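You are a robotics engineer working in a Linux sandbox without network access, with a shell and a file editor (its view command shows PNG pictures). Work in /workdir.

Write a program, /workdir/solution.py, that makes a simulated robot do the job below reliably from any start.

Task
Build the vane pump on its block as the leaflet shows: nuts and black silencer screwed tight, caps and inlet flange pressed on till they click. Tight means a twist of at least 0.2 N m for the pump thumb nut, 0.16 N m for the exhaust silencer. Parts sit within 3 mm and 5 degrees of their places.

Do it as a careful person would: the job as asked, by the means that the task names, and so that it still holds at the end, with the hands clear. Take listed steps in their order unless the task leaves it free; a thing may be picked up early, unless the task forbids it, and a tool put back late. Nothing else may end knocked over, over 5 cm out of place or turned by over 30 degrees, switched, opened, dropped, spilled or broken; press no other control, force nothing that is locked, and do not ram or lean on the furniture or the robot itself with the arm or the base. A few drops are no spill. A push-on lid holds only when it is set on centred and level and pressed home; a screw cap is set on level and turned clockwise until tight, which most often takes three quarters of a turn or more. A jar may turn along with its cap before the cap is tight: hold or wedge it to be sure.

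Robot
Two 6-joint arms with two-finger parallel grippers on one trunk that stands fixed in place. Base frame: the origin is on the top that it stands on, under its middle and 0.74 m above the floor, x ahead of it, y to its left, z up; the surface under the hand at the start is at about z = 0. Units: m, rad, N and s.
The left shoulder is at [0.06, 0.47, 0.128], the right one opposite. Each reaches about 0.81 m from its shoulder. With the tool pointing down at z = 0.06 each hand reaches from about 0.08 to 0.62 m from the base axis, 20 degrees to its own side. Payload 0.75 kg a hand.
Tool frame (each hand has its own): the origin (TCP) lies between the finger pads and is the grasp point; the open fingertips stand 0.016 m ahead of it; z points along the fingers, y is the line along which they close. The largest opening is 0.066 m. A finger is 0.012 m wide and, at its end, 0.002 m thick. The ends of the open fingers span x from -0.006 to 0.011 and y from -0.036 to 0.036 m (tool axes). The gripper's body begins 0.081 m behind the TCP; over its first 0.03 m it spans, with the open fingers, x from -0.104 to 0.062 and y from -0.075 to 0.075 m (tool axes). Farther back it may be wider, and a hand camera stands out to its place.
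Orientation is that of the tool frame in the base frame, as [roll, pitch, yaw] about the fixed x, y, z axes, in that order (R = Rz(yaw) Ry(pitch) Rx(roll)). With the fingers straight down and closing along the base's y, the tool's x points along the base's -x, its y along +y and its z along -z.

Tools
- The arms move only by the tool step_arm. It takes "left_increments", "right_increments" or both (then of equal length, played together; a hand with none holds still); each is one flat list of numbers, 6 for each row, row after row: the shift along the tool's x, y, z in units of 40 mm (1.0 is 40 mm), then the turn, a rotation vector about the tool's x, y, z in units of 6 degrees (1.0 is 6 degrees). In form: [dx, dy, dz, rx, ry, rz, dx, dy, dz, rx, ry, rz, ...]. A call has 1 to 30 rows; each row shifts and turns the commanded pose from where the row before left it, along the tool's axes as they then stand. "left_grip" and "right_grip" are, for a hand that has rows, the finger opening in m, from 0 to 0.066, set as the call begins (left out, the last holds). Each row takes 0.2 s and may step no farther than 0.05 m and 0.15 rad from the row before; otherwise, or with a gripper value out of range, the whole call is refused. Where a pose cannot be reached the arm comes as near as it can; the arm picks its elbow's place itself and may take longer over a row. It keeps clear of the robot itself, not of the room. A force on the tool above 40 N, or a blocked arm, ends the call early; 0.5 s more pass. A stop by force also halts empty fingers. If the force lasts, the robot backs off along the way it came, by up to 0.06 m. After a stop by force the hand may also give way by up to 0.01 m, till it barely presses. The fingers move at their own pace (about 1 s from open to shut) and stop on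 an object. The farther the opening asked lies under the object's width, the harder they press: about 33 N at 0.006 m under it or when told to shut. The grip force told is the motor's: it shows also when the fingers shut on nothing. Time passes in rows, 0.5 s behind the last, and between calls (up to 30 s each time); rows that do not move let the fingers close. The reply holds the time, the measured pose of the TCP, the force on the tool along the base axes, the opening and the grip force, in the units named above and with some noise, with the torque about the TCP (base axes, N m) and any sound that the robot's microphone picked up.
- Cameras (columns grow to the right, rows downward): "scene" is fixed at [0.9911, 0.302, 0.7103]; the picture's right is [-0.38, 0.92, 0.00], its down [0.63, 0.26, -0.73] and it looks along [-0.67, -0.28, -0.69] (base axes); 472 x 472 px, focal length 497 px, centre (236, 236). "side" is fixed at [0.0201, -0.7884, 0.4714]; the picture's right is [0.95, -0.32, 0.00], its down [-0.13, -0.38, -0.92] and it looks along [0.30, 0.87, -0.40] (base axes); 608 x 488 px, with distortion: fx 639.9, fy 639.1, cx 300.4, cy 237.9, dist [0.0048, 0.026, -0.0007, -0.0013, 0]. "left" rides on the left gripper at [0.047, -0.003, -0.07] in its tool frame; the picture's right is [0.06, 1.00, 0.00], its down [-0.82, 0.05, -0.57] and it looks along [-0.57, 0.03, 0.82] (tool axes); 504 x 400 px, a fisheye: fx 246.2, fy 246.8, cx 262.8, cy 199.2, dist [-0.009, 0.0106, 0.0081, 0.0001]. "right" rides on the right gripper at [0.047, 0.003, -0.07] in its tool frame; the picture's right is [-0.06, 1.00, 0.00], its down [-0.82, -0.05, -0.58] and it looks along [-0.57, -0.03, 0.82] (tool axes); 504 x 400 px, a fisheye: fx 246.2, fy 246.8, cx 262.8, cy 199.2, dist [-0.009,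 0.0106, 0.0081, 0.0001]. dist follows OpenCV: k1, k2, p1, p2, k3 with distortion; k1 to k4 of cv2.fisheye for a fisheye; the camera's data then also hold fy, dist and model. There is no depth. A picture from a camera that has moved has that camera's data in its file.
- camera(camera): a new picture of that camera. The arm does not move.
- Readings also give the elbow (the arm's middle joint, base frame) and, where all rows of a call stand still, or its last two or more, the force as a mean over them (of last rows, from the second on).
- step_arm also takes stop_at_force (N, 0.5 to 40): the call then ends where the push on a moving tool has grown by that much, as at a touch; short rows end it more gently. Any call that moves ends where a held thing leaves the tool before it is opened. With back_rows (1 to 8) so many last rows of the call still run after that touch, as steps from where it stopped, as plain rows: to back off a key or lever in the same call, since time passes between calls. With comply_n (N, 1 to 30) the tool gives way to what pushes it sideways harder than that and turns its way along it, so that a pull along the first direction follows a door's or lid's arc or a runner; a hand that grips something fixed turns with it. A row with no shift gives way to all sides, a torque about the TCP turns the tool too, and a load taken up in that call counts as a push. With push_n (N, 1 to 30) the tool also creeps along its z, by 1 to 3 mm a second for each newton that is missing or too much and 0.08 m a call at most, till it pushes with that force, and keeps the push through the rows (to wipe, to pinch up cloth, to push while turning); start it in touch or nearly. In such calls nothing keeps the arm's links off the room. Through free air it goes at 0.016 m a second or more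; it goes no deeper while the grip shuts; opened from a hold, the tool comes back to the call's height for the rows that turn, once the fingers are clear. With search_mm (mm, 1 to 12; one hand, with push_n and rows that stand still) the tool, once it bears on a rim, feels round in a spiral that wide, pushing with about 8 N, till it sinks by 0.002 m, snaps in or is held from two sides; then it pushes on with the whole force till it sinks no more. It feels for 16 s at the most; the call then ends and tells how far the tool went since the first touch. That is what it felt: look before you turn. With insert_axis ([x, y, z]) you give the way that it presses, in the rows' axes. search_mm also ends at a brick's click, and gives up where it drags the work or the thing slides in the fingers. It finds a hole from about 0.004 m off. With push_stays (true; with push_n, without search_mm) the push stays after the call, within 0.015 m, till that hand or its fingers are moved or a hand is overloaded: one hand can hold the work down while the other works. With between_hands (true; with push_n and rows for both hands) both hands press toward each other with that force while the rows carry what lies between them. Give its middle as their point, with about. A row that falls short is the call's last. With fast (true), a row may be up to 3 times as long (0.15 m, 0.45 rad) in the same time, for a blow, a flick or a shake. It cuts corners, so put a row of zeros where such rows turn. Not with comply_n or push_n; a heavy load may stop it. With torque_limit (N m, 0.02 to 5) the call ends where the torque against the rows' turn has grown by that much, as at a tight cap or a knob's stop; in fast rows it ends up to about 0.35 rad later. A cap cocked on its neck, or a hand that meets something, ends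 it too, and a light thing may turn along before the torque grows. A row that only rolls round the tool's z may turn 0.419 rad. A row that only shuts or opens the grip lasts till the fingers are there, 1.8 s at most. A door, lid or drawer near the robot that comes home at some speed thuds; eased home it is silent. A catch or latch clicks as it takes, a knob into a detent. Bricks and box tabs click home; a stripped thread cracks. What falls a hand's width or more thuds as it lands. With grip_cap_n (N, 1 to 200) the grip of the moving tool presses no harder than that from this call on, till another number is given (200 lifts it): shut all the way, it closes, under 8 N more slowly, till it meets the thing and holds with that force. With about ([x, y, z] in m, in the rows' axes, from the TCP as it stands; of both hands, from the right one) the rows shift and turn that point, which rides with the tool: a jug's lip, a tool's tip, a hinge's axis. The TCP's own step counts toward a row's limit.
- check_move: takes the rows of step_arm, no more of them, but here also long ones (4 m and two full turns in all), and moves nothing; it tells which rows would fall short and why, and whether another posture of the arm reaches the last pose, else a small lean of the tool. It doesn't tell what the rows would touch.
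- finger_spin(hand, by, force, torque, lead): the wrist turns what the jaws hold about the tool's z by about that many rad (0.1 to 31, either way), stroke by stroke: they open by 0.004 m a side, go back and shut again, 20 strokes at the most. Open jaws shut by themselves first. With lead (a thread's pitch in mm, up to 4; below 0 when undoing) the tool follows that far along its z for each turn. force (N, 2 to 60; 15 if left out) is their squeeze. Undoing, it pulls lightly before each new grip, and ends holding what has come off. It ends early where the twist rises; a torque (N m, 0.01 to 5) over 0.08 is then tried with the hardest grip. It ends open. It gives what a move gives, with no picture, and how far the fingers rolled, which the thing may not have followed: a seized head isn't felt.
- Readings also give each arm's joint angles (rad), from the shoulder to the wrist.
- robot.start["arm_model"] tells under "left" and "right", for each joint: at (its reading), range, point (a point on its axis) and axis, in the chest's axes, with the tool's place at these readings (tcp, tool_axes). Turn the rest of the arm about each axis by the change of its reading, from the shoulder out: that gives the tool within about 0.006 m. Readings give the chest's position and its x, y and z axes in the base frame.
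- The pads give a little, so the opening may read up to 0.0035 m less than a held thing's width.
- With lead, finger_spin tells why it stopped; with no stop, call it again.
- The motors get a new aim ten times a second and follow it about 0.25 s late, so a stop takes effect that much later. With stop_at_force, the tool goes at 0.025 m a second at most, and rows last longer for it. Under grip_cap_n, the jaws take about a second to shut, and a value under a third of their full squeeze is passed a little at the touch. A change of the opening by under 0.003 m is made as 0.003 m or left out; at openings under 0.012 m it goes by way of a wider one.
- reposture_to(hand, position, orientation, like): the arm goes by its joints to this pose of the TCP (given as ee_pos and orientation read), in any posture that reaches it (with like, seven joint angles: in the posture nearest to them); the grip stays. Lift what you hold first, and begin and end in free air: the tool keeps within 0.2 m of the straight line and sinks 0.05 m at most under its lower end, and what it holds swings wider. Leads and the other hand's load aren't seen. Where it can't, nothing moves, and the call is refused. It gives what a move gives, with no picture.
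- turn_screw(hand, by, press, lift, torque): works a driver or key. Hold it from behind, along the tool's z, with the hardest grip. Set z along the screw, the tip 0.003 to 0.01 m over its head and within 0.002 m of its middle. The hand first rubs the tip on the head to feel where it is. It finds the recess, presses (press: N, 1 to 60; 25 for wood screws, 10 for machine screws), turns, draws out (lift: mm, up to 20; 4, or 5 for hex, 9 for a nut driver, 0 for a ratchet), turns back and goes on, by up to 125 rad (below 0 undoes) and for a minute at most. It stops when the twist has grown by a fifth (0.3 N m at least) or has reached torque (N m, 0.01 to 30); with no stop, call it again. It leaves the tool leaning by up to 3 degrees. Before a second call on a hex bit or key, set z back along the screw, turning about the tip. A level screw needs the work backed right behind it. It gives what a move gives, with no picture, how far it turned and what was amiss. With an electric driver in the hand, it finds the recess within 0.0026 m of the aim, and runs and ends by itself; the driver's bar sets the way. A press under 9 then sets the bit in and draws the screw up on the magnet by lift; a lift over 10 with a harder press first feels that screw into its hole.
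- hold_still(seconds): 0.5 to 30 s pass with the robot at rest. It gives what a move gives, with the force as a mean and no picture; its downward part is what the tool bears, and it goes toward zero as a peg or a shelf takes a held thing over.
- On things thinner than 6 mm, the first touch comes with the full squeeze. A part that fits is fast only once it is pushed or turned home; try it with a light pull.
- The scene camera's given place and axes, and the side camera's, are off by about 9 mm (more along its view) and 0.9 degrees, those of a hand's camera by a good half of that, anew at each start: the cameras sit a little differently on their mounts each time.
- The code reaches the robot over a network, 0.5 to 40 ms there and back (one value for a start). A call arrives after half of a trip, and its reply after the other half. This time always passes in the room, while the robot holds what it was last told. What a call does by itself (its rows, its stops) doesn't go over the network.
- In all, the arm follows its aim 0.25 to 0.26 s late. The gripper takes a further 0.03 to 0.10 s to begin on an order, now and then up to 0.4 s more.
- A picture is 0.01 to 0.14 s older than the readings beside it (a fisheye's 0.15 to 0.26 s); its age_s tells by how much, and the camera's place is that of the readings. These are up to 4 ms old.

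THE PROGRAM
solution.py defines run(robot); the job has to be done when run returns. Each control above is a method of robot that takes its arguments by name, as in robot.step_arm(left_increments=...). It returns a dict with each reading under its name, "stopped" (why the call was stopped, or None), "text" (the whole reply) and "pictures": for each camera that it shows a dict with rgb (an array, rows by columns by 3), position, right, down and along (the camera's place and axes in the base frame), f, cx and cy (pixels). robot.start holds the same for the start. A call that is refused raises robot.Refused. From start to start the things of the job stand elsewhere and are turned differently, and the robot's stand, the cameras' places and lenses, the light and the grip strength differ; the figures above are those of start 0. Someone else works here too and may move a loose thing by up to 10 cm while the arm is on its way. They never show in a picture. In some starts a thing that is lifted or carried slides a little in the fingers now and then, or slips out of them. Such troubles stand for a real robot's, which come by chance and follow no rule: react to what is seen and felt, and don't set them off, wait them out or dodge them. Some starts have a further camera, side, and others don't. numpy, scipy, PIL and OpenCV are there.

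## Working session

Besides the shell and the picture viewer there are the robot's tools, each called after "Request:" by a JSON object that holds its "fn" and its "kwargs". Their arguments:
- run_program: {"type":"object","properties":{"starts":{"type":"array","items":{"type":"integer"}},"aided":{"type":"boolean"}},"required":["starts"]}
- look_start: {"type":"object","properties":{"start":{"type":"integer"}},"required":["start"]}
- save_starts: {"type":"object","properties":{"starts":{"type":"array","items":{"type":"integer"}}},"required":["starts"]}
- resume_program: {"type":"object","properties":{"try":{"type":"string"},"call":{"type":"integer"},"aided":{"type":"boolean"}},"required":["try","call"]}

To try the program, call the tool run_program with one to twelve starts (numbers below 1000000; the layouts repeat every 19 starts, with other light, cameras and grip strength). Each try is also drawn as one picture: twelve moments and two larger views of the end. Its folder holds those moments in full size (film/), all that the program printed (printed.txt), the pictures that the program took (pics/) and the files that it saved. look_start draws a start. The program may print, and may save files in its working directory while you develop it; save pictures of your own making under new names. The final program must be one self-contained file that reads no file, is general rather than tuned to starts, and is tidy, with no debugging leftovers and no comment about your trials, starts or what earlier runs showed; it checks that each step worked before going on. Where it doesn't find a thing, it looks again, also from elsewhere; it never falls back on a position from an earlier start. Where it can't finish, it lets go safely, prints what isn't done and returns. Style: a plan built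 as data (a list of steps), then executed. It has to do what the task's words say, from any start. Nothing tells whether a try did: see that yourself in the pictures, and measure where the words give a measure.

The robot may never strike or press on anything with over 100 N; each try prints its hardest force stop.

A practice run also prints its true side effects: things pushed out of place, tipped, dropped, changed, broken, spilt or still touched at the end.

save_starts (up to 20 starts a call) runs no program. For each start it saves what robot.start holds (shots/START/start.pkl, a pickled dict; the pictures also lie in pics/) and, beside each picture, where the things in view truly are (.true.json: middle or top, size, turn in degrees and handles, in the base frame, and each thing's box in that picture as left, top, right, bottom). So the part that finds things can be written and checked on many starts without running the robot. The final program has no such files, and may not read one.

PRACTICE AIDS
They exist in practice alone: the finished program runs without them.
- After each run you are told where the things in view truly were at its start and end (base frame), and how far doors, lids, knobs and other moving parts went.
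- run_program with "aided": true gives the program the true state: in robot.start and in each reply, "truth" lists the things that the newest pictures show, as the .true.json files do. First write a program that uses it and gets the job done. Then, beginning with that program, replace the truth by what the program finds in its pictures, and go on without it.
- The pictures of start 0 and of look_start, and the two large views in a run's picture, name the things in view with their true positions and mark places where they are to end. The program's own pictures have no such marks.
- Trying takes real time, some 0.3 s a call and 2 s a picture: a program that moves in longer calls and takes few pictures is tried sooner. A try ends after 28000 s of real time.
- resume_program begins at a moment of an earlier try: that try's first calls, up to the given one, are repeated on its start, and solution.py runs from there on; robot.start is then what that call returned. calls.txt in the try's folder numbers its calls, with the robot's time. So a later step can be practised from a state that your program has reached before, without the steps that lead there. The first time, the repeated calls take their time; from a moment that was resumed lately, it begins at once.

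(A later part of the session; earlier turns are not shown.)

```bash
cd /workdir && cat src/e_find.py src/f_bench.py src/g_route.py
```

```text
# ---------------------------------------------------------------- finding things on the table

SIGHT = 0.6


class Chart:
    """A view drawn to scale onto level planes, in a square round a centre, for matching outlines."""
    LEVEL = 0.006

    def __init__(self, view, centre, size, cell):
        self.view, self.cell, self.spectra = view, cell, {}
        self.count = fft.next_fast_len(int(size / cell))
        steps = (np.arange(self.count) - self.count // 2) * cell
        self.grid = np.stack(np.meshgrid(centre[0] + steps, centre[1] + steps, indexing="ij"), -1)

    def spectrum(self, level):
        """The transform of the edges on one level: their clearness, turned by twice their angle."""
        if level not in self.spectra:
            points = np.dstack([self.grid, np.full(self.grid.shape[:2], level * self.LEVEL)])
            coarse = points[::4, ::4].reshape(-1, 3)
            seen = self.view.sees(coarse) & (norm(coarse - self.view.T[:3, 3]) < SIGHT)
            seen = cv2.resize(seen.reshape(len(points[::4]), -1).astype(np.float32), points.shape[:2]) > 0.9
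            image = np.log(np.maximum(self.view.sample(self.view.project(points)), 0) + 30)
            slope = (cv2.Sobel(image, -1, 0, 1) + 1j * cv2.Sobel(image, -1, 1, 0)) / 8
            field = (slope ** 2).mean(-1) / ((np.abs(slope) ** 2).mean(-1) + Edges.FAINT ** 2) * seen
            self.spectra[level] = fft.fft2(gaussian_filter(field, 0.7).astype(np.complex64))
        return self.spectra[level]

    def matches(self, shape, rest, period, keep):
        """The best poses of a shape that rests like this and may be turned any way."""
        points, tangents, _, _, seen = visible_edges(shape, apply(inv(rest), (0, 0, 5.0)))
        points, tangents = apply(rest, points[seen]), tangents[seen] @ rest[:3, :3].T
        places, ways = points[:, 0] + 1j * points[:, 1], -(tangents[:, 0] + 1j * tangents[:, 1]) ** 2
        levels = np.round(points[:, 2] / self.LEVEL).astype(int)
        main = [level for level in set(levels) if np.abs(ways[levels == level]).sum() > 0.08 * np.abs(ways).sum()]
        turns = int(period * np.abs(places).max() / (2.2 * self.cell)) + 1
        yaws, scores = np.arange(turns) * period / turns, []
        for yaw in yaws:
            total = 0
            for level in main:
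                at = places[levels == level] * np.exp(1j * yaw) / self.cell
                stencil = np.zeros((self.count, self.count), np.complex64)
                np.add.at(stencil, (np.round(at.real).astype(int), np.round(at.imag).astype(int)),
                          ways[levels == level] * np.exp(2j * yaw))
                total = total + self.spectrum(level) * fft.fft2(stencil).conj()
            scores.append(fft.ifft2(total).real / np.abs(ways).sum())
        best, turn = np.max(scores, 0), np.argmax(scores, 0)
        peaks = np.argwhere((best == maximum_filter(best, 9)) & (best > 0.15))
        peaks = sorted(map(tuple, peaks), key=lambda at: -best[at])[:keep]
        return [(best[at], shift(*self.grid[at]) @ turn_z(yaws[turn[at]]) @ rest) for at in peaks]


def table_spread(T, along, up, tilt, turn):
    """The covariance, in a thing's own axes, of such doubts about its place on the table."""
    to_own = adjoint(inv(T) @ shift(*T[:2, 3]))
    return to_own @ np.diag(np.array([along, along, up, tilt, tilt, turn]) ** 2) @ to_own.T


def best_fit(view, shape, guess, covariance, tries, reaches=(12, 6, 3, 2)):
    """The best of several fits that begin round about the guess."""
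    starts = np.random.default_rng(0).multivariate_normal(np.zeros(6), covariance, tries) * 0.6
    starts[0] = 0
    return max((fit_shape([view], shape, guess, covariance, reaches, guess @ pose(w[:3], w[3:])) for w in starts),
               key=lambda fit: fit.support)


class Thing:
    """Something of a kind that stands at T."""

    def __init__(self, kind, T):
        self.kind, self.T = kind, T

    def middle(self):
        return apply(self.T, self.kind.solid.middle)


def tint_fits(view, kind, T):
    """Whether the picture has the kind's colour where such a thing would stand."""
    points = apply(T, kind.solid.points)
    points = points[view.sees(points, 0)]
    if len(points) < 3:
        return False
    mask = np.zeros(view.rgb.shape[:2], np.uint8)
    cv2.fillConvexPoly(mask, cv2.convexHull(view.project(points).round().astype(np.int32)), 1)
    inner = cv2.erode(mask, np.ones((3, 3), np.uint8))
    around = cv2.dilate(mask, np.ones((21, 21), np.uint8)) > cv2.dilate(mask, np.ones((7, 7), np.uint8))
    own, table = (np.percentile(view.image[where], share, 0) + 10
                  for where, share in (((inner if inner.any() else mask) > 0, 50), (around, 60)))
    red, green, blue = np.log(own / table)
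    tint = np.array([red - green, blue - green, (red + green + blue) / 3])
    return (tint > kind.tint[0]).all() and (tint < kind.tint[1]).all()


class Bench:
    """What is known of the table: fixtures, loose parts, and parts that are built in."""

    def __init__(self, block):
        self.block = Thing(BLOCK, block)
        self.fixtures = [self.block, Thing(TRUNK, np.eye(4)),
                         *[Thing(ARM_FOOT, shift(SHOULDER[0], side * SHOULDER[1])) for side in (1, -1)]]
        self.loose = [Thing(kind, block @ shift(RACK_X * MM, y * MM, RACK_FOOT * MM)) for kind, y in RACKED]
        self.built = []

    def things(self, but=None):
        return [thing for thing in self.fixtures + self.loose + self.built if thing is not but]

    def build_in(self, part):
        """Plates and stators become part of the block's shape, which then has more edges to go by."""
        if part.kind.period > np.pi:
            T = inv(self.block.T) @ part.T
            self.block.kind = Kind("block", self.block.kind.shape + [prism.placed(T) for prism in part.kind.shape])
        else:
            self.built.append(part)

    def room(self, solid, T, but=None):
        """The least gap between a solid at T and the things on the table."""
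        back = inv(T)
        return min(solid.apart(thing.kind.solid, back @ thing.T) for thing in self.things(but))

    def taken(self, points, but=None):
        return any(thing.kind.solid.distance(apply(inv(thing.T), points)) < 0 for thing in self.things(but))

    def screened(self, view, kind, T, but=None):
        """The view, knowing of the things that may hide something of this kind at T."""
        view, eye = copy.copy(view), view.T[:3, 3]
        way = apply(T, kind.solid.middle) - eye
        for thing in self.things(but):
            share = np.clip((thing.middle() - eye) @ way / (way @ way), 0, 1)
            if norm(eye + share * way - thing.middle()) < thing.kind.solid.radius + share * kind.solid.radius:
                view.screens = view.screens + bodies(thing.kind.shape, thing.T)
        return view

    def showing(self, views, kind, T, but=None):
        """The views, nearest first, in which most of such a thing would show."""
        near = sorted((view for view in views if norm(view.T[:3, 3] - T[:3, 3]) < SIGHT),
                      key=lambda view: norm(view.T[:3, 3] - T[:3, 3]))
        screened = (self.screened(view, kind, T, but) for view in near)
        return [view for view in screened if Edges(view, kind.shape, T, 1).share > 0.6]

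    def judge(self, views, kind, T, but=None):
        """How well the views bear out a thing of this kind near T: its height, colour and edges."""
        views = self.showing(views, kind, T, but)[:8]
        if not views:
            return Fit(T)
        free = fit_shape(views, kind.shape, T, table_spread(T, 0.01, 0.01, 0.005, 0.06), (8, 5, 3, 2)).T
        if (abs(free[2, 3] - T[2, 3]) > 0.005 or self.taken(apply(free, [kind.solid.middle]), but)
                or np.mean([tint_fits(view, kind, free) for view in views[:4]]) < 0.5):
            return Fit(T)
        fits = [fit_shape([view], kind.shape, free, table_spread(free, 0.0012, 0.0006, 0.005, 0.01), (2, 2))
                for view in views[:5]]
        rested = fit_shape(views, kind.shape, T, table_spread(T, 0.01, 0.0005, 0.005, 0.06), (3, 2), free).T
        return Fit(rested, np.mean([fit.score for fit in fits]), sum(fit.support for fit in fits))

    def candidates(self, view, kind, rest):
        """Places in a view that look like a part lying this way, clear of what is known."""
        if view.chart is None:
            foot = view.on_level(view.centre - (0, 0.3 * view.focal[1]), 0)
            view.chart = Chart(view, view.T[:3, 3] + np.clip(foot - view.T[:3, 3], -0.2, 0.2),
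                               np.clip(2 * view.T[2, 3], 0.3, 0.7), np.clip(view.T[2, 3] / 150, 0.001, 0.0022))
        upright = abs(rest[2, 2]) > 0.9
        turns = [0, 90, 180, 270] if not upright else [0, 180] if kind.period > np.pi else [0]
        places = [T for _, T in view.chart.matches(kind.shape, rest, kind.period if upright else 2 * np.pi, 25)
                  if self.room(kind.solid, T) > -0.008 and self.showing([view], kind, T)]
        for place in places[:4]:
            seen = self.screened(view, kind, place)
            for T in (place @ inv(rest) @ turn_z(turn * DEG) @ rest for turn in turns):
                fit = fit_shape([seen], kind.shape, T, table_spread(T, 0.005, 0.001, 0.005, 0.15), (7, 4, 2))
                if fit.score > 0.4 and tint_fits(seen, kind, fit.T):
                    yield fit.T

    def search(self, views, kind, rests):
        """Find a further part of this kind, lying in one of these ways, and add it to the loose ones."""
        best = Fit(None)
        for rest, view in ((rest, view) for rest in rests for view in views):
            fits = [self.judge(views, kind, T) for T in self.candidates(view, kind, rest)]
            best = max([best, *(fit for fit in fits if fit.score > 0.5)], key=lambda fit: fit.score ** 3 * fit.support)
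            if best.score > 0.68:
                break
        if best.T is not None:
            self.loose.append(Thing(kind, best.T))
            self.loose[-1].score=best.score #DEV
            return self.loose[-1]

    def find_leaflet(self, views):
        """Fit the leaflet's stand, which faces the robot from behind the block."""
        views = sorted(views, key=lambda view: -view.sees(apply(self.block.T @ shift(0.2), LEAFLET.solid.points)).sum())
        guesses = [self.block.T @ shift(0.21, y) for y in np.arange(-0.2, 0.21, 0.025)]
        fits = [fit_shape(views[:5], LEAFLET.shape, T, table_spread(T, 0.03, 0.001, 0.003, 0.08), (20, 12, 6, 3))
                for T in guesses]
        best = max(fits, key=lambda fit: fit.support)
        self.fixtures.append(Thing(LEAFLET, best.T))
        return best.score


# ---------------------------------------------------------------- choosing grips and ways

CRUISE = 0.19
PAD = shift(0.0033, 0, 0.011)
Grasp = namedtuple("Grasp", "cost tool gap")
Leg = namedtuple("Leg", "arm take give target")


def lean(yaw, pitch=0):
    """The tool pointing down, turned by yaw and then tipped towards its camera (degrees)."""
    return turn_z(yaw * DEG) @ turn_y(-pitch * DEG) @ DOWN


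def slant(tool):
    return np.arccos(np.clip(-tool[2, 2], -1, 1))


def raised(T, by):
    return shift(z=by) @ T


def at_height(T, z):
    return raised(T, z - T[2, 3])


def swung(T, axis, angle):
    """A pose turned about the upright through a point."""
    return shift(*axis[:2]) @ turn_z(angle) @ shift(*-axis[:2]) @ T


def openings(kind):
    return [min(max(kind.width + spare, 0.013), FULL_GAP) for spare in (0.013, 0.008)]


@lru_cache(None)
def holds(kind):
    """The poses of the tool, in a part's frame, in which the fingers can hold it."""
    found = []
    tips = FINGER_CORNERS[0][:4] * MM
    for yaw in kind.sides:
        for pitch in np.r_[-4, 4, np.arange(-165, 166, 7.5)]:
            G = shift(z=kind.grip) @ lean(yaw, pitch) @ inv(PAD) @ shift(-kind.aside)
            G = raised(G, max(2.5 * MM - apply(G, tips)[:, 2].min(), 0))
            if hand(round(openings(kind)[1] / MM)).apart(kind.solid, inv(G)) > 0:
                found.append(G)
    return found


def strain(arm, tool):
    """What a pose costs for slant, stretch and nearness to the joints' ends (inf if out of reach)."""
    q = arm.joints(tool)
    if (q < LOWEST).any() or (q > HIGHEST).any():
        return np.inf
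    return (0.3 * (slant(tool) / (35 * DEG)) ** 2 + 3 * max(1 - q[2], 0) ** 2 + 0.1 * q[3] ** 2
            + 0.01 * q[5] ** 2 + 2 * max(abs(q[5]) - 2.5, 0) ** 2 + 3 * max(q[4] - 1.9, 0, 0.5 - q[4]) ** 2)


def in_reach(arm, tool):
    """The pose, tipped outward as little as is needed to reach it with a bent elbow."""
    outward = unit((tool[:3, 3] - arm.chain.shoulder) * [1, 1, 0])
    for angle in np.arange(0, 45, 2.5) * DEG:
        tipped = pose(tool[:3, 3], np.cross(outward, (0, 0, angle))) @ shift(*-tool[:3, 3]) @ tool
        if arm.joints(tipped)[2] > 0.7:
            return tipped
    return tool


def column(arm, T, top):
    """Joint angles straight up from T to the height of `top`."""
    heights = np.linspace(T[2, 3], top[2, 3], int(abs(top[2, 3] - T[2, 3]) / 0.03) + 2)[1:]
    return [arm.joints(in_reach(arm, at_height(T, z))) for z in heights if z > T[2, 3]]


class Router:
    """Chooses the arm, the grip and, where one grip won't do, stops on the table on a part's way."""
    LEG = 1.0

    def __init__(self, bench, arms):
        self.bench, self.arms = bench, arms
        self.barred = []

    def room(self, arm, tool, gap, but=None):
        """The least gap between the hand and anything else."""
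        solid = hand(round(gap / MM))
        return min(self.bench.room(solid, tool, but), 2 * apply(tool, solid.points)[:, 2].min())

    def grasp(self, arm, kind, tool, but):
        """The cost of coming straight down to this pose, and the opening to do it with."""
        above = [raised(tool, 0.02), in_reach(arm, raised(tool, 0.05)), in_reach(arm, at_height(tool, CRUISE))]
        best = Grasp(np.inf, tool, 0)
        if not all(arm.reaches(T) for T in above) or not arm.reaches(raised(tool, 0.025)):
            return best
        worry = sum(weight for other, T, weight in self.barred
                    if other is arm and norm(twist(inv(T) @ tool) / ROW) < 1.5)
        shut = self.room(arm, tool, kind.width, but)
        for extra, gap in zip((0, 0.15), openings(kind)) if shut > MM else ():
            room = min(shut, self.room(arm, tool, gap, but))
            if room > MM:
                room = min(room, *(self.room(arm, T, gap, but) for T in above))
            if room > MM and worry + extra + (2.5 * MM / room) ** 2 < best.cost:
                best = Grasp(worry + extra + (2.5 * MM / room) ** 2, tool, gap)
            if best.cost < 0.3:
                break
        return best

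    def options(self, kind, T, but=None, steepest=58):
        """For each arm and hold, the best grasp of a part at T."""
        spins = [turn_z(a) for a in np.arange(0, 6.28, kind.period or 15 * DEG)]
        found = {}
        for index, G in enumerate(holds(kind)):
            tools = [tool for tool in (T @ spin @ G for spin in spins)
                     if abs(tool[2, 1]) < 0.1 and slant(tool) < steepest * DEG]
            for arm in self.arms:
                best = Grasp(6.0, None, 0)
                costs = [strain(arm, tool) + 0.4 * (slant(tool) / (steepest * DEG)) ** 2 for tool in tools]
                for cost, tool in sorted(zip(costs, tools), key=lambda pair: pair[0]):
                    if cost + 0.05 > best.cost:
                        break
                    grasp = self.grasp(arm, kind, tool, but)
                    best = min(best, grasp._replace(cost=cost + grasp.cost), key=lambda grasp: grasp.cost)
                if best.tool is not None:
                    found[arm, index] = best
        return found

    def stops(self, part):
        """Poses for a part on free spots of the table, the handiest for both arms first."""
        kind, spots = part.kind, []
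        probe = Solid([Prism(circle(kind.solid.radius / MM + 25, step=6), 0, 60)])
        grid = [(x, y) for x in np.arange(0.12, 0.5, 0.02) for y in np.arange(-0.4, 0.41, 0.02)]
        for spot in sorted(grid, key=lambda spot: np.hypot(spot[0] - SHOULDER[0], abs(spot[1]) + SHOULDER[1])):
            if (len(spots) < 8 and all(norm(np.subtract(spot, other)) > 0.09 for other in spots)
                    and self.bench.room(probe, shift(*spot), part) > 0):
                spots.append(spot)
        rests = [kind.rest(np.eye(4))] + [rest for rest in kind.rests
                                          if abs(rest[2, 2]) < 0.9 and part.T[2, 2] < 0.9]
        return [shift(*spot) @ turn_z(yaw) @ rest for spot in spots for rest in rests
                for yaw in np.arange(0, (kind.period or 0.1) if rest[2, 2] > 0.9 else 6.28, 45 * DEG)]

    def leg(self, taking, giving, target):
        """The cheapest leg that joins these options, with its cost."""
        shared = [(self.LEG + taking[key].cost + giving[key].cost, Leg(key[0], taking[key], giving[key], target))
                  for key in taking if key in giving]
        return min(shared, key=lambda pair: pair[0], default=(np.inf, None))

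    def route(self, part, target, steepest):
        """The legs that take a part to the target, to be held there at no more than this slant."""
        kind = part.kind
        start, goal = self.options(kind, part.T, part), self.options(kind, target, part, steepest)
        if not start or not goal:
            return None
        cost, last = self.leg(start, goal, target)
        best = (cost, [last] if last else None)
        if cost < 2 * self.LEG + 1:
            return best[1]
        stops = [(T, self.options(kind, T, part)) for T in self.stops(part)]
        reached = [(0.0, [], start)]
        for _ in range(3):
            further = []
            for T, options in stops:
                ways = [(so_far, legs, *self.leg(taking, options, T)) for so_far, legs, taking in reached]
                so_far, legs, cost, leg = min(ways, key=lambda way: way[0] + way[2], default=(np.inf, 0, 0, 0))
                if so_far + cost + self.LEG < best[0]:
                    further.append((so_far + cost, legs + [leg], options))
                    rest, last = self.leg(options, goal, target)
                    if so_far + cost + rest < best[0]:
                        best = (so_far + cost + rest, legs + [leg, last])
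            reached = further
        return best[1]

    def aside(self, part):
        """A neighbour that keeps the fingers from a part, and a leg that takes it elsewhere."""
        neighbours = sorted(self.bench.loose, key=lambda other: norm(other.middle() - part.middle()))[1:4]
        for other in neighbours if not self.options(part.kind, part.T, part) else ():
            self.bench.loose.remove(other)
            freed = self.options(part.kind, part.T, part)
            self.bench.loose.append(other)
            taking = self.options(other.kind, other.T, other) if freed else {}
            legs = [self.leg(taking, self.options(other.kind, T, other), T)
                    for T in (self.stops(other) if taking else []) if norm(T[:3, 3] - part.T[:3, 3]) > 0.09]
            cost, leg = min(legs, key=lambda pair: pair[0], default=(np.inf, None))
            if leg:
                return other, leg
        return None, None
```

```bash
cd /workdir && cat src/h_work.py; cat src/k_plan.py dev/dbg.py; cat dev/mk.sh dev/tr.sh dev/crop.py
```

```text
# ---------------------------------------------------------------- moving and looking

PARKED = (0.3, 0.45, 0.3, 0, 0)
SURVEY = [(0.3, 0.42, 0.28, 0, 0), (0.36, 0.42, 0.28, 10, 30), (0.3, 0.17, 0.28, 0, 28), (0.28, 0.17, 0.27, 0, 0),
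          (0.28, 0.14, 0.27, -45, 0), (0.24, 0.17, 0.28, -90, 25), (0.24, 0.22, 0.27, -90, 0),
          (0.25, 0.24, 0.28, -170, 10), (0.27, 0.33, 0.27, 160, 0), (0.3, 0.42, 0.28, -90, 0)]
CLOSE_UPS = [(45, 10), (0, 0), (0, 30), (-45, 10), (-90, 20), (-135, 10)]


def own_side(arm, x, y, z, yaw, pitch):
    """A pose given for the left hand, for either hand."""
    side = -arm.chain.sign
    return shift(x, side * y, z) @ lean(side * yaw, pitch)


def looking_at(arm, point, R, distance):
    """The pose of the tool, turned like R, whose camera has the point in plain view."""
    return shift(*(point - R[:3, :3] @ (arm.mount[:3, 3] + distance * np.array([-0.3, 0, 0.954])))) @ R


def between(a, b):
    count = int(np.abs(b - a).max() / 0.06) + 1
    return [a + (b - a) * share for share in np.arange(1, count + 1) / count]


class Explorer:
    """Moves the arms clear of things, and learns from their cameras where everything is."""

    def __init__(self, robot):
        self.robot = robot
        self.arms = [Arm(robot, "left"), Arm(robot, "right")]
        self.bench = self.router = self.calibration = None

    def go(self, arm, path, **options):
        """Follow these joint angles. The joints' friction alone can stop a move, so one stop is forgiven."""
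        if not arm.follow(path, **options):
            arm.check_grip()
            nearest = int(np.argmin(norm(np.array(path) - arm.q)))
            if not arm.follow(path[nearest:], **{**options, "stride": 0.02}):
                raise Trouble(f"the {arm.side} arm was stopped: {arm.stopped}")

    def move(self, arm, T, step=0.012, **options):
        self.go(arm, arm.line(T, step), **options)

    def clear(self, arm, path):
        """The least gap to other things along these joint angles."""
        least = Solid.FAR
        for q in path if self.bench else ():
            tool = arm.tool(q)
            least = min(least, self.router.room(arm, tool, arm.gap))
            if arm.held:
                least = min(least, self.bench.room(arm.held.kind.solid, tool @ arm.held.T))
        return least

    def way(self, arm, T):
        """Joint angles that lead up from here, over and down to T."""
        ways = []
        for height, by_home in ((CRUISE, 0), (0.24, 0), (0.3, 0), (CRUISE, 1), (0.3, 1)):
            ends = (arm.tool(), T)
            start, end = (in_reach(arm, at_height(E, height)) if E[2, 3] < height else E for E in ends)
            stops = [arm.joints(E) for E in (start, *[own_side(arm, *PARKED)] * by_home, end)]
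            over = [q for a, b in zip(stops, stops[1:]) for q in between(a, b)]
            ways.append((self.clear(arm, over), column(arm, ends[0], start) + over + column(arm, T, end)[-2::-1]))
            if ways[-1][0] > 0.015:
                break
        return max(ways, key=lambda way: way[0])[1] + [arm.joints(T)]

    def rise(self, arm):
        """Lift the hand straight up into free air."""
        path = column(arm, arm.tool(), at_height(arm.tool(), CRUISE - 0.01))
        if path:
            self.go(arm, path)

    def park(self, arm):
        T = own_side(arm, *PARKED)
        if norm(arm.tool()[:3, 3] - T[:3, 3]) > 0.04:
            self.go(arm, self.way(arm, T))

    def make_way(self, arm):
        self.park(self.arms[1 - self.arms.index(arm)])

    def travel(self, arm, T, grip=None):
        """Bring the tool to T, with the other arm out of the way."""
        self.make_way(arm)
        if grip and self.bench and self.router.room(arm, arm.tool(), grip) < 0.008:
            self.rise(arm)
        self.go(arm, self.way(arm, T), grip=grip)

    def shoot(self, arm, T):
        self.travel(arm, T, FULL_GAP)
        return arm, arm.q, arm.picture()

    def tour(self, higher=0):
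        return [self.shoot(arm, raised(own_side(arm, *place), higher)) for arm in self.arms for place in SURVEY]

    def close_ups(self):
        middle = apply(self.bench.block.T, (0, 0, 0.03))
        poses = [(arm, looking_at(arm, middle, lean(-arm.chain.sign * yaw, pitch), 0.24))
                 for arm in self.arms[::-1] for yaw, pitch in CLOSE_UPS]
        return [self.shoot(arm, T) for arm, T in poses
                if strain(arm, T) < 1 and self.router.room(arm, T, FULL_GAP) > 0.019]

    def find_block(self, shots):
        """A first calibration, from the pictures in which the block is plain to see. Tells whether it is."""
        sightings = []
        for arm, q, picture in shots:
            view = arm.view(picture, q)
            for _, T in Chart(view, (0.3, 0), 0.9, 0.004).matches(BLOCK.shape[:5], np.eye(4), 2 * np.pi, 2):
                fit = best_fit(view, BLOCK.shape, T, table_spread(T, 0.008, 0.012, 0.05, 0.05), 3)
                if fit.score > 0.45 and fit.share > 0.4:
                    sightings.append((arm, q, view, fit))
        best = max((fit for *_, fit in sightings), key=lambda fit: fit.support, default=None)
        sightings = [(*where, fit) for *where, fit in sightings
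                     if (np.abs(twist(inv(best.T) @ fit.T)) < [0.06] * 3 + [0.25] * 3).all()]
        if len({arm for arm, *_ in sightings}) < 2:
            return False
        self.calibration = Calibration(self.arms, shift(*best.T[:2, 3]) @ turn_z(yaw_of(best.T)))
        self.calibration.solve(sightings, 8)
        return True

    def calibrate(self, shots):
        sightings = []
        for arm, q, picture in shots:
            view = arm.view(picture, q)
            fit = best_fit(view, BLOCK.shape, self.calibration.block, self.calibration.doubt(arm, q), 3, (8, 4, 2, 2))
            if fit.score > 0.45 and fit.share > 0.25:
                sightings.append((arm, q, view, fit))
        self.calibration.solve(sightings)
        self.bench = Bench(self.calibration.block)
        self.router = Router(self.bench, self.arms)
        views = [arm.view(picture, q) for arm, q, picture in shots]
        self.bench.find_leaflet(views)
        trace('calibrated',len(sightings),twist(self.calibration.block)*SC,[a.errors[:6]*57.3 for a in self.arms]) #DEV
        return views

    def survey(self):
        """Look over the whole table: calibrate the arms on the block, and find the parts."""
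        for arm in self.arms:
            arm.restart()
        for higher in (0, -0.04, 0.04):
            shots = self.tour(higher)
            for arm in self.arms:
                arm.find_mount([picture for owner, _, picture in shots if owner is arm][::4])
            if self.find_block(shots):
                break
        else:
            raise Trouble("the block wasn't found")
        self.calibrate(shots)
        views = self.calibrate(shots + self.close_ups())
        for kind in SCATTERED:
            self.bench.search(views, kind, kind.rests[:1])
        trace('found',[(p.kind.name,round(getattr(p,'score',0),2)) for p in self.bench.loose[4:]]) #DEV

    def look(self, arm):
        return arm.view(arm.picture())

    def refit(self, view, part, along):
        """Fit a part anew near where it was. Tells whether it is there."""
        seen = self.bench.screened(view, part.kind, part.T, part)
        turn = 12 * along if part.kind.period or abs(part.T[2, 2]) < 0.9 else 0.001
        fit, reverse = (best_fit(seen, part.kind.shape, T, table_spread(T, along, 0.002, 0.008, turn), 5)
                        for T in (part.T, swung(part.T, part.middle(), np.pi)))
        fit = reverse if reverse.support > 1.15 * fit.support + 2 and turn > 0.001 else fit
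        trace('refit',part.kind.name,round(fit.score,2),round(fit.share,2),twist(inv(part.T)@fit.T)*SC,note('refit',seen,[(part.kind.shape,fit.T)])) #DEV
        if fit.score < 0.45 or abs(fit.T[2, 3] - part.T[2, 3]) > 0.005 or not tint_fits(seen, part.kind, fit.T):
            return False
        part.T = fit.T
        return True

    def seek(self, kind, near=None, views=()):
        """Find a part of this kind: in the views at hand, then round about where it was, then anywhere."""
        def round_about():
            for arm in sorted(self.arms, key=lambda arm: norm(arm.chain.shoulder - near)) if near is not None else ():
                for yaw, pitch in ((0, 10), (-60, 15), (60, 15), (-120, 0), (180, 0), (0, 35)):
                    T = looking_at(arm, near * [1, 1, 0], lean(-arm.chain.sign * yaw, pitch), 0.28)
                    if strain(arm, T) < 1.5 and self.router.room(arm, T, FULL_GAP) > 0.019:
                        yield [self.shoot(arm, T)]
            yield self.tour() + self.close_ups()

        views = list(views)
        part = self.bench.search(views, kind, kind.rests[:1])
        for shots in round_about() if part is None else ():
            views = [arm.view(picture, q) for arm, q, picture in shots] + views
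            part = self.bench.search(views, kind, kind.rests)
            if part:
                break
        if part is None:
            raise Trouble(f"no {kind.name} was found")
        trace('seek',kind.name,part.score,twist(part.T)*SC) #DEV
        return part


# ---------------------------------------------------------------- the plan (mm, degrees, N, N m)

class Step:
    """Build a part in by an action. Its foot ends at `place` in the frame of the `host`, and first meets
    something at the height `entry`. The hand lowers it to `drop` above its place, at a slant of `steepest`
    at most. A screwed part is tight at `torque`, and is turned with the grip force `squeeze`."""

    def __init__(self, action, kind, place, entry, host=None, drop=0, steepest=40, torque=None, squeeze=200):
        self.action, self.kind, self.host, self.steepest = action, kind, host, steepest
        self.place, self.entry, self.drop = shift(*np.multiply(place, MM)), entry * MM, drop * MM
        self.torque, self.squeeze = torque, squeeze

    def __str__(self):
        return f"{self.action.__name__} the {self.kind.name}"


PLAN = [
    Step(Builder.stack, TALL_ROTOR, (PAD_X, SHAFT_Y, 34), SHAFT_TOP),
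    Step(Builder.stack, TALL_STATOR, (PAD_X, 0, 34), SHAFT_TOP),
    Step(Builder.stack, BROWN_VANE, (14.6, 0, 0), 64, TALL_ROTOR, drop=13, steepest=20),
    Step(Builder.stack, BROWN_VANE, (-14.6, 0, 0), 64, TALL_ROTOR, drop=13, steepest=20),
    Step(Builder.stack, DIVIDING_PLATE, (PAD_X, 0, 64), SHAFT_TOP),
    Step(Builder.stack, SHORT_ROTOR, (PAD_X, SHAFT_Y, 74), SHAFT_TOP),
    Step(Builder.stack, SHORT_STATOR, (PAD_X, 0, 74), SHAFT_TOP),
    Step(Builder.stack, BLACK_VANE, (14.6, 0, 0), 94, SHORT_ROTOR, drop=12, steepest=20),
    Step(Builder.stack, BLACK_VANE, (-14.6, 0, 0), 94, SHORT_ROTOR, drop=12, steepest=20),
    Step(Builder.stack, END_PLATE, (PAD_X, 0, 94), SHAFT_TOP),
    Step(Builder.screw, NUT, (PAD_X, -STUD_Y, 106.3), STUD_TOP, drop=7, steepest=10, torque=0.2),
    Step(Builder.screw, NUT, (PAD_X, STUD_Y, 106.3), STUD_TOP, drop=7, steepest=10, torque=0.2),
    Step(Builder.screw, SILENCER, (PORT_X, -PORT_Y, 31.7), 37, drop=5.3, steepest=10, torque=0.16, squeeze=24),
    Step(Builder.press, SHAFT_CAP, (PAD_X, SHAFT_Y, 109), SHAFT_TOP, drop=5, steepest=20),
    Step(Builder.press, BALLAST_CAP, (PORT_X, 0, 31.7), 42.8, drop=5, steepest=20),
    Step(Builder.press, FLANGE, (PORT_X, PORT_Y, 31.7), 42.8, drop=5, steepest=20),
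]


def run(robot):
    robot=ROBOT[0]=Counting(robot) #DEV
    builder, left = Builder(robot), list(PLAN)
    try:
        builder.survey()
        while left:
            checkpoint(builder,robot); trace('=====',len(PLAN)-len(left),left[0],robot.t) #DEV
            builder.carry_out(left[0])
            del left[0]
    except (Trouble, robot.Refused) as trouble:
        print(f"Stopped: {trouble}")
    builder.finish()
    print("Not done: " + "; ".join(map(str, left)) if left else "The pump is built.")


import pickle,time,os
np.set_printoptions(precision=2,suppress=True,linewidth=170)
SC=np.array([1000,1000,1000,57.3,57.3,57.3])
COUNT=[0]
def overlay(view,items,scale=2):
    im=cv2.resize(view.rgb[:,:,::-1],None,fx=scale,fy=scale,interpolation=cv2.INTER_CUBIC)
    for k,(shape,T) in enumerate(items):
        pts,tg,piece,w,seen=visible_edges(shape,apply(inv(T),view.T[:3,3]))
        P=apply(T,pts[seen]); P=P[view.sees(P)]
        for u in (view.project(P)+0.5)*scale-0.5: cv2.circle(im,(int(u[0]*16),int(u[1]*16)),8,[(0,0,255),(0,255,0),(255,0,255),(255,255,0)][k%4],-1,cv2.LINE_AA,4)
    return im
def note(tag,view,items=()):
    COUNT[0]+=1; os.makedirs('o',exist_ok=True)
    cv2.imwrite(f'o/{COUNT[0]:03d}_{tag.replace(" ","_")}.jpg',overlay(view,items),[1,88])
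    pickle.dump((view.rgb,view.T,view.screens,[T for _,T in items]),open(f'o/{COUNT[0]:03d}.pkl','wb'))
    return COUNT[0]
class Counting:
    def __init__(s,robot): s.r=robot; s.n=0; s.t=0; s.truth=None; s.start=robot.start; s.Refused=robot.Refused
    def __getattr__(s,name):
        if name.startswith('__'): raise AttributeError(name)
        f=getattr(s.r,name)
        def call(*a,**k):
            s.n+=1; r=f(*a,**k); s.t=r.get('time_s',s.t); s.truth=r.get('truth') or s.truth
            extra={key:v for key,v in r.items() if not key.startswith(('left_','right_','chest')) and key not in ('text','truth','pictures','time_s','stopped','every row is in reach','arm_model','stops so far')}
            if extra or r.get('stopped'): trace('REPLY',name,r.get('stopped'),str(extra)[:600])
            with open('replies.txt','a') as o: print(s.n,name,{a:b for a,b in k.items() if 'incr' not in a},' | '.join(l for l in r['text'].split('\n') if not l.startswith(('left_','right_','chest','time_s')) and 'joints allow' not in l)[:900],file=o)
            return r
        return call
def upgrade(F):
    F.__class__=Builder
    old,F.bench.built=F.bench.built,[]
    for p in old: F.bench.build_in(p)
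    return F
class Keep(pickle.Pickler):
    def persistent_id(s,o):
        if isinstance(o,Counting): return ('robot',)
        if isinstance(o,type) and globals().get(o.__name__) is o: return ('global',o.__name__)
        if isinstance(o,Kind):
            for k,v in globals().items():
                if v is o: return ('global',k)
def checkpoint(state,robot):
    os.makedirs('ck',exist_ok=True); Keep(open(f'ck/{robot.n}.pkl','wb')).dump(state); trace('CHECKPOINT')
def restore(robot,run,n):
    import glob
    class Load(pickle.Unpickler):
        def persistent_load(s,p): return robot if p[0]=='robot' else globals()[p[1]]
    robot.n=n
    return Load(open(glob.glob(f'/workdir/runs/{run}*/ck/{n}.pkl')[0],'rb')).load()
ROBOT=[None]
def trace(*a):
    with open('trace.txt','a') as f: print(f'[{ROBOT[0].n if ROBOT[0] else 0}]',*[str(x).replace('np.float64','').replace('array','') for x in a],file=f)
#!/bin/bash
cd /workdir; python3 dev/build.py a,b,c,d,e,f,g,h,i,j,k,dev/dbg.py$1
#!/bin/bash
# tr.sh RUN [tail N] [width]
grep -v -e "REPLY camera" -e 'REPLY step_arm None {"[a-z]* joints allow[^{]*]}$' /workdir/runs/$1*/trace.txt | sed -E 's/"[a-z]+ joints allow a turn about the tool.s z of": \[[^]]*\],? ?//; s/  +/ /g' | cut -c1-${3:-200} | tail -${2:-40}
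import pickle,glob,sys
exec(open('/workdir/dev/off.py').read())
# crop.py radius scale cols run:n ...
r,s,cols=int(sys.argv[1]),float(sys.argv[2]),int(sys.argv[3]); ims=[]
for a in sys.argv[4:]:
    run,ns=a.split(':')
    for n in map(int,ns.split(',')):
        f=glob.glob(f'/workdir/runs/{run}/o/{n:03d}.pkl')[0]; rgb,T,scr,Ts=pickle.load(open(f,'rb'))
        v=View({**INTR,'rgb':rgb},T); c=(v.project(apply(Ts[0],(0,0,0.015)))*2).astype(int).clip(0,[1008,800])
        j=glob.glob(f[:-4]+'_*.jpg')[0]; im=cv2.copyMakeBorder(cv2.imread(j),2*r,2*r,2*r,2*r,0)[c[1]:c[1]+4*r,c[0]:c[0]+4*r]
        im=cv2.resize(im,None,fx=s/2,fy=s/2,interpolation=cv2.INTER_CUBIC); cv2.putText(im,run[-2:]+' '+j.split('/')[-1][:-4],(3,14),0,0.5,(0,255,255)); ims.append(im)
while len(ims)%cols: ims.append(0*ims[0])
cv2.imwrite('/workdir/v/a.png',np.vstack([np.hstack(ims[i:i+cols]) for i in range(0,len(ims),cols)]))
```

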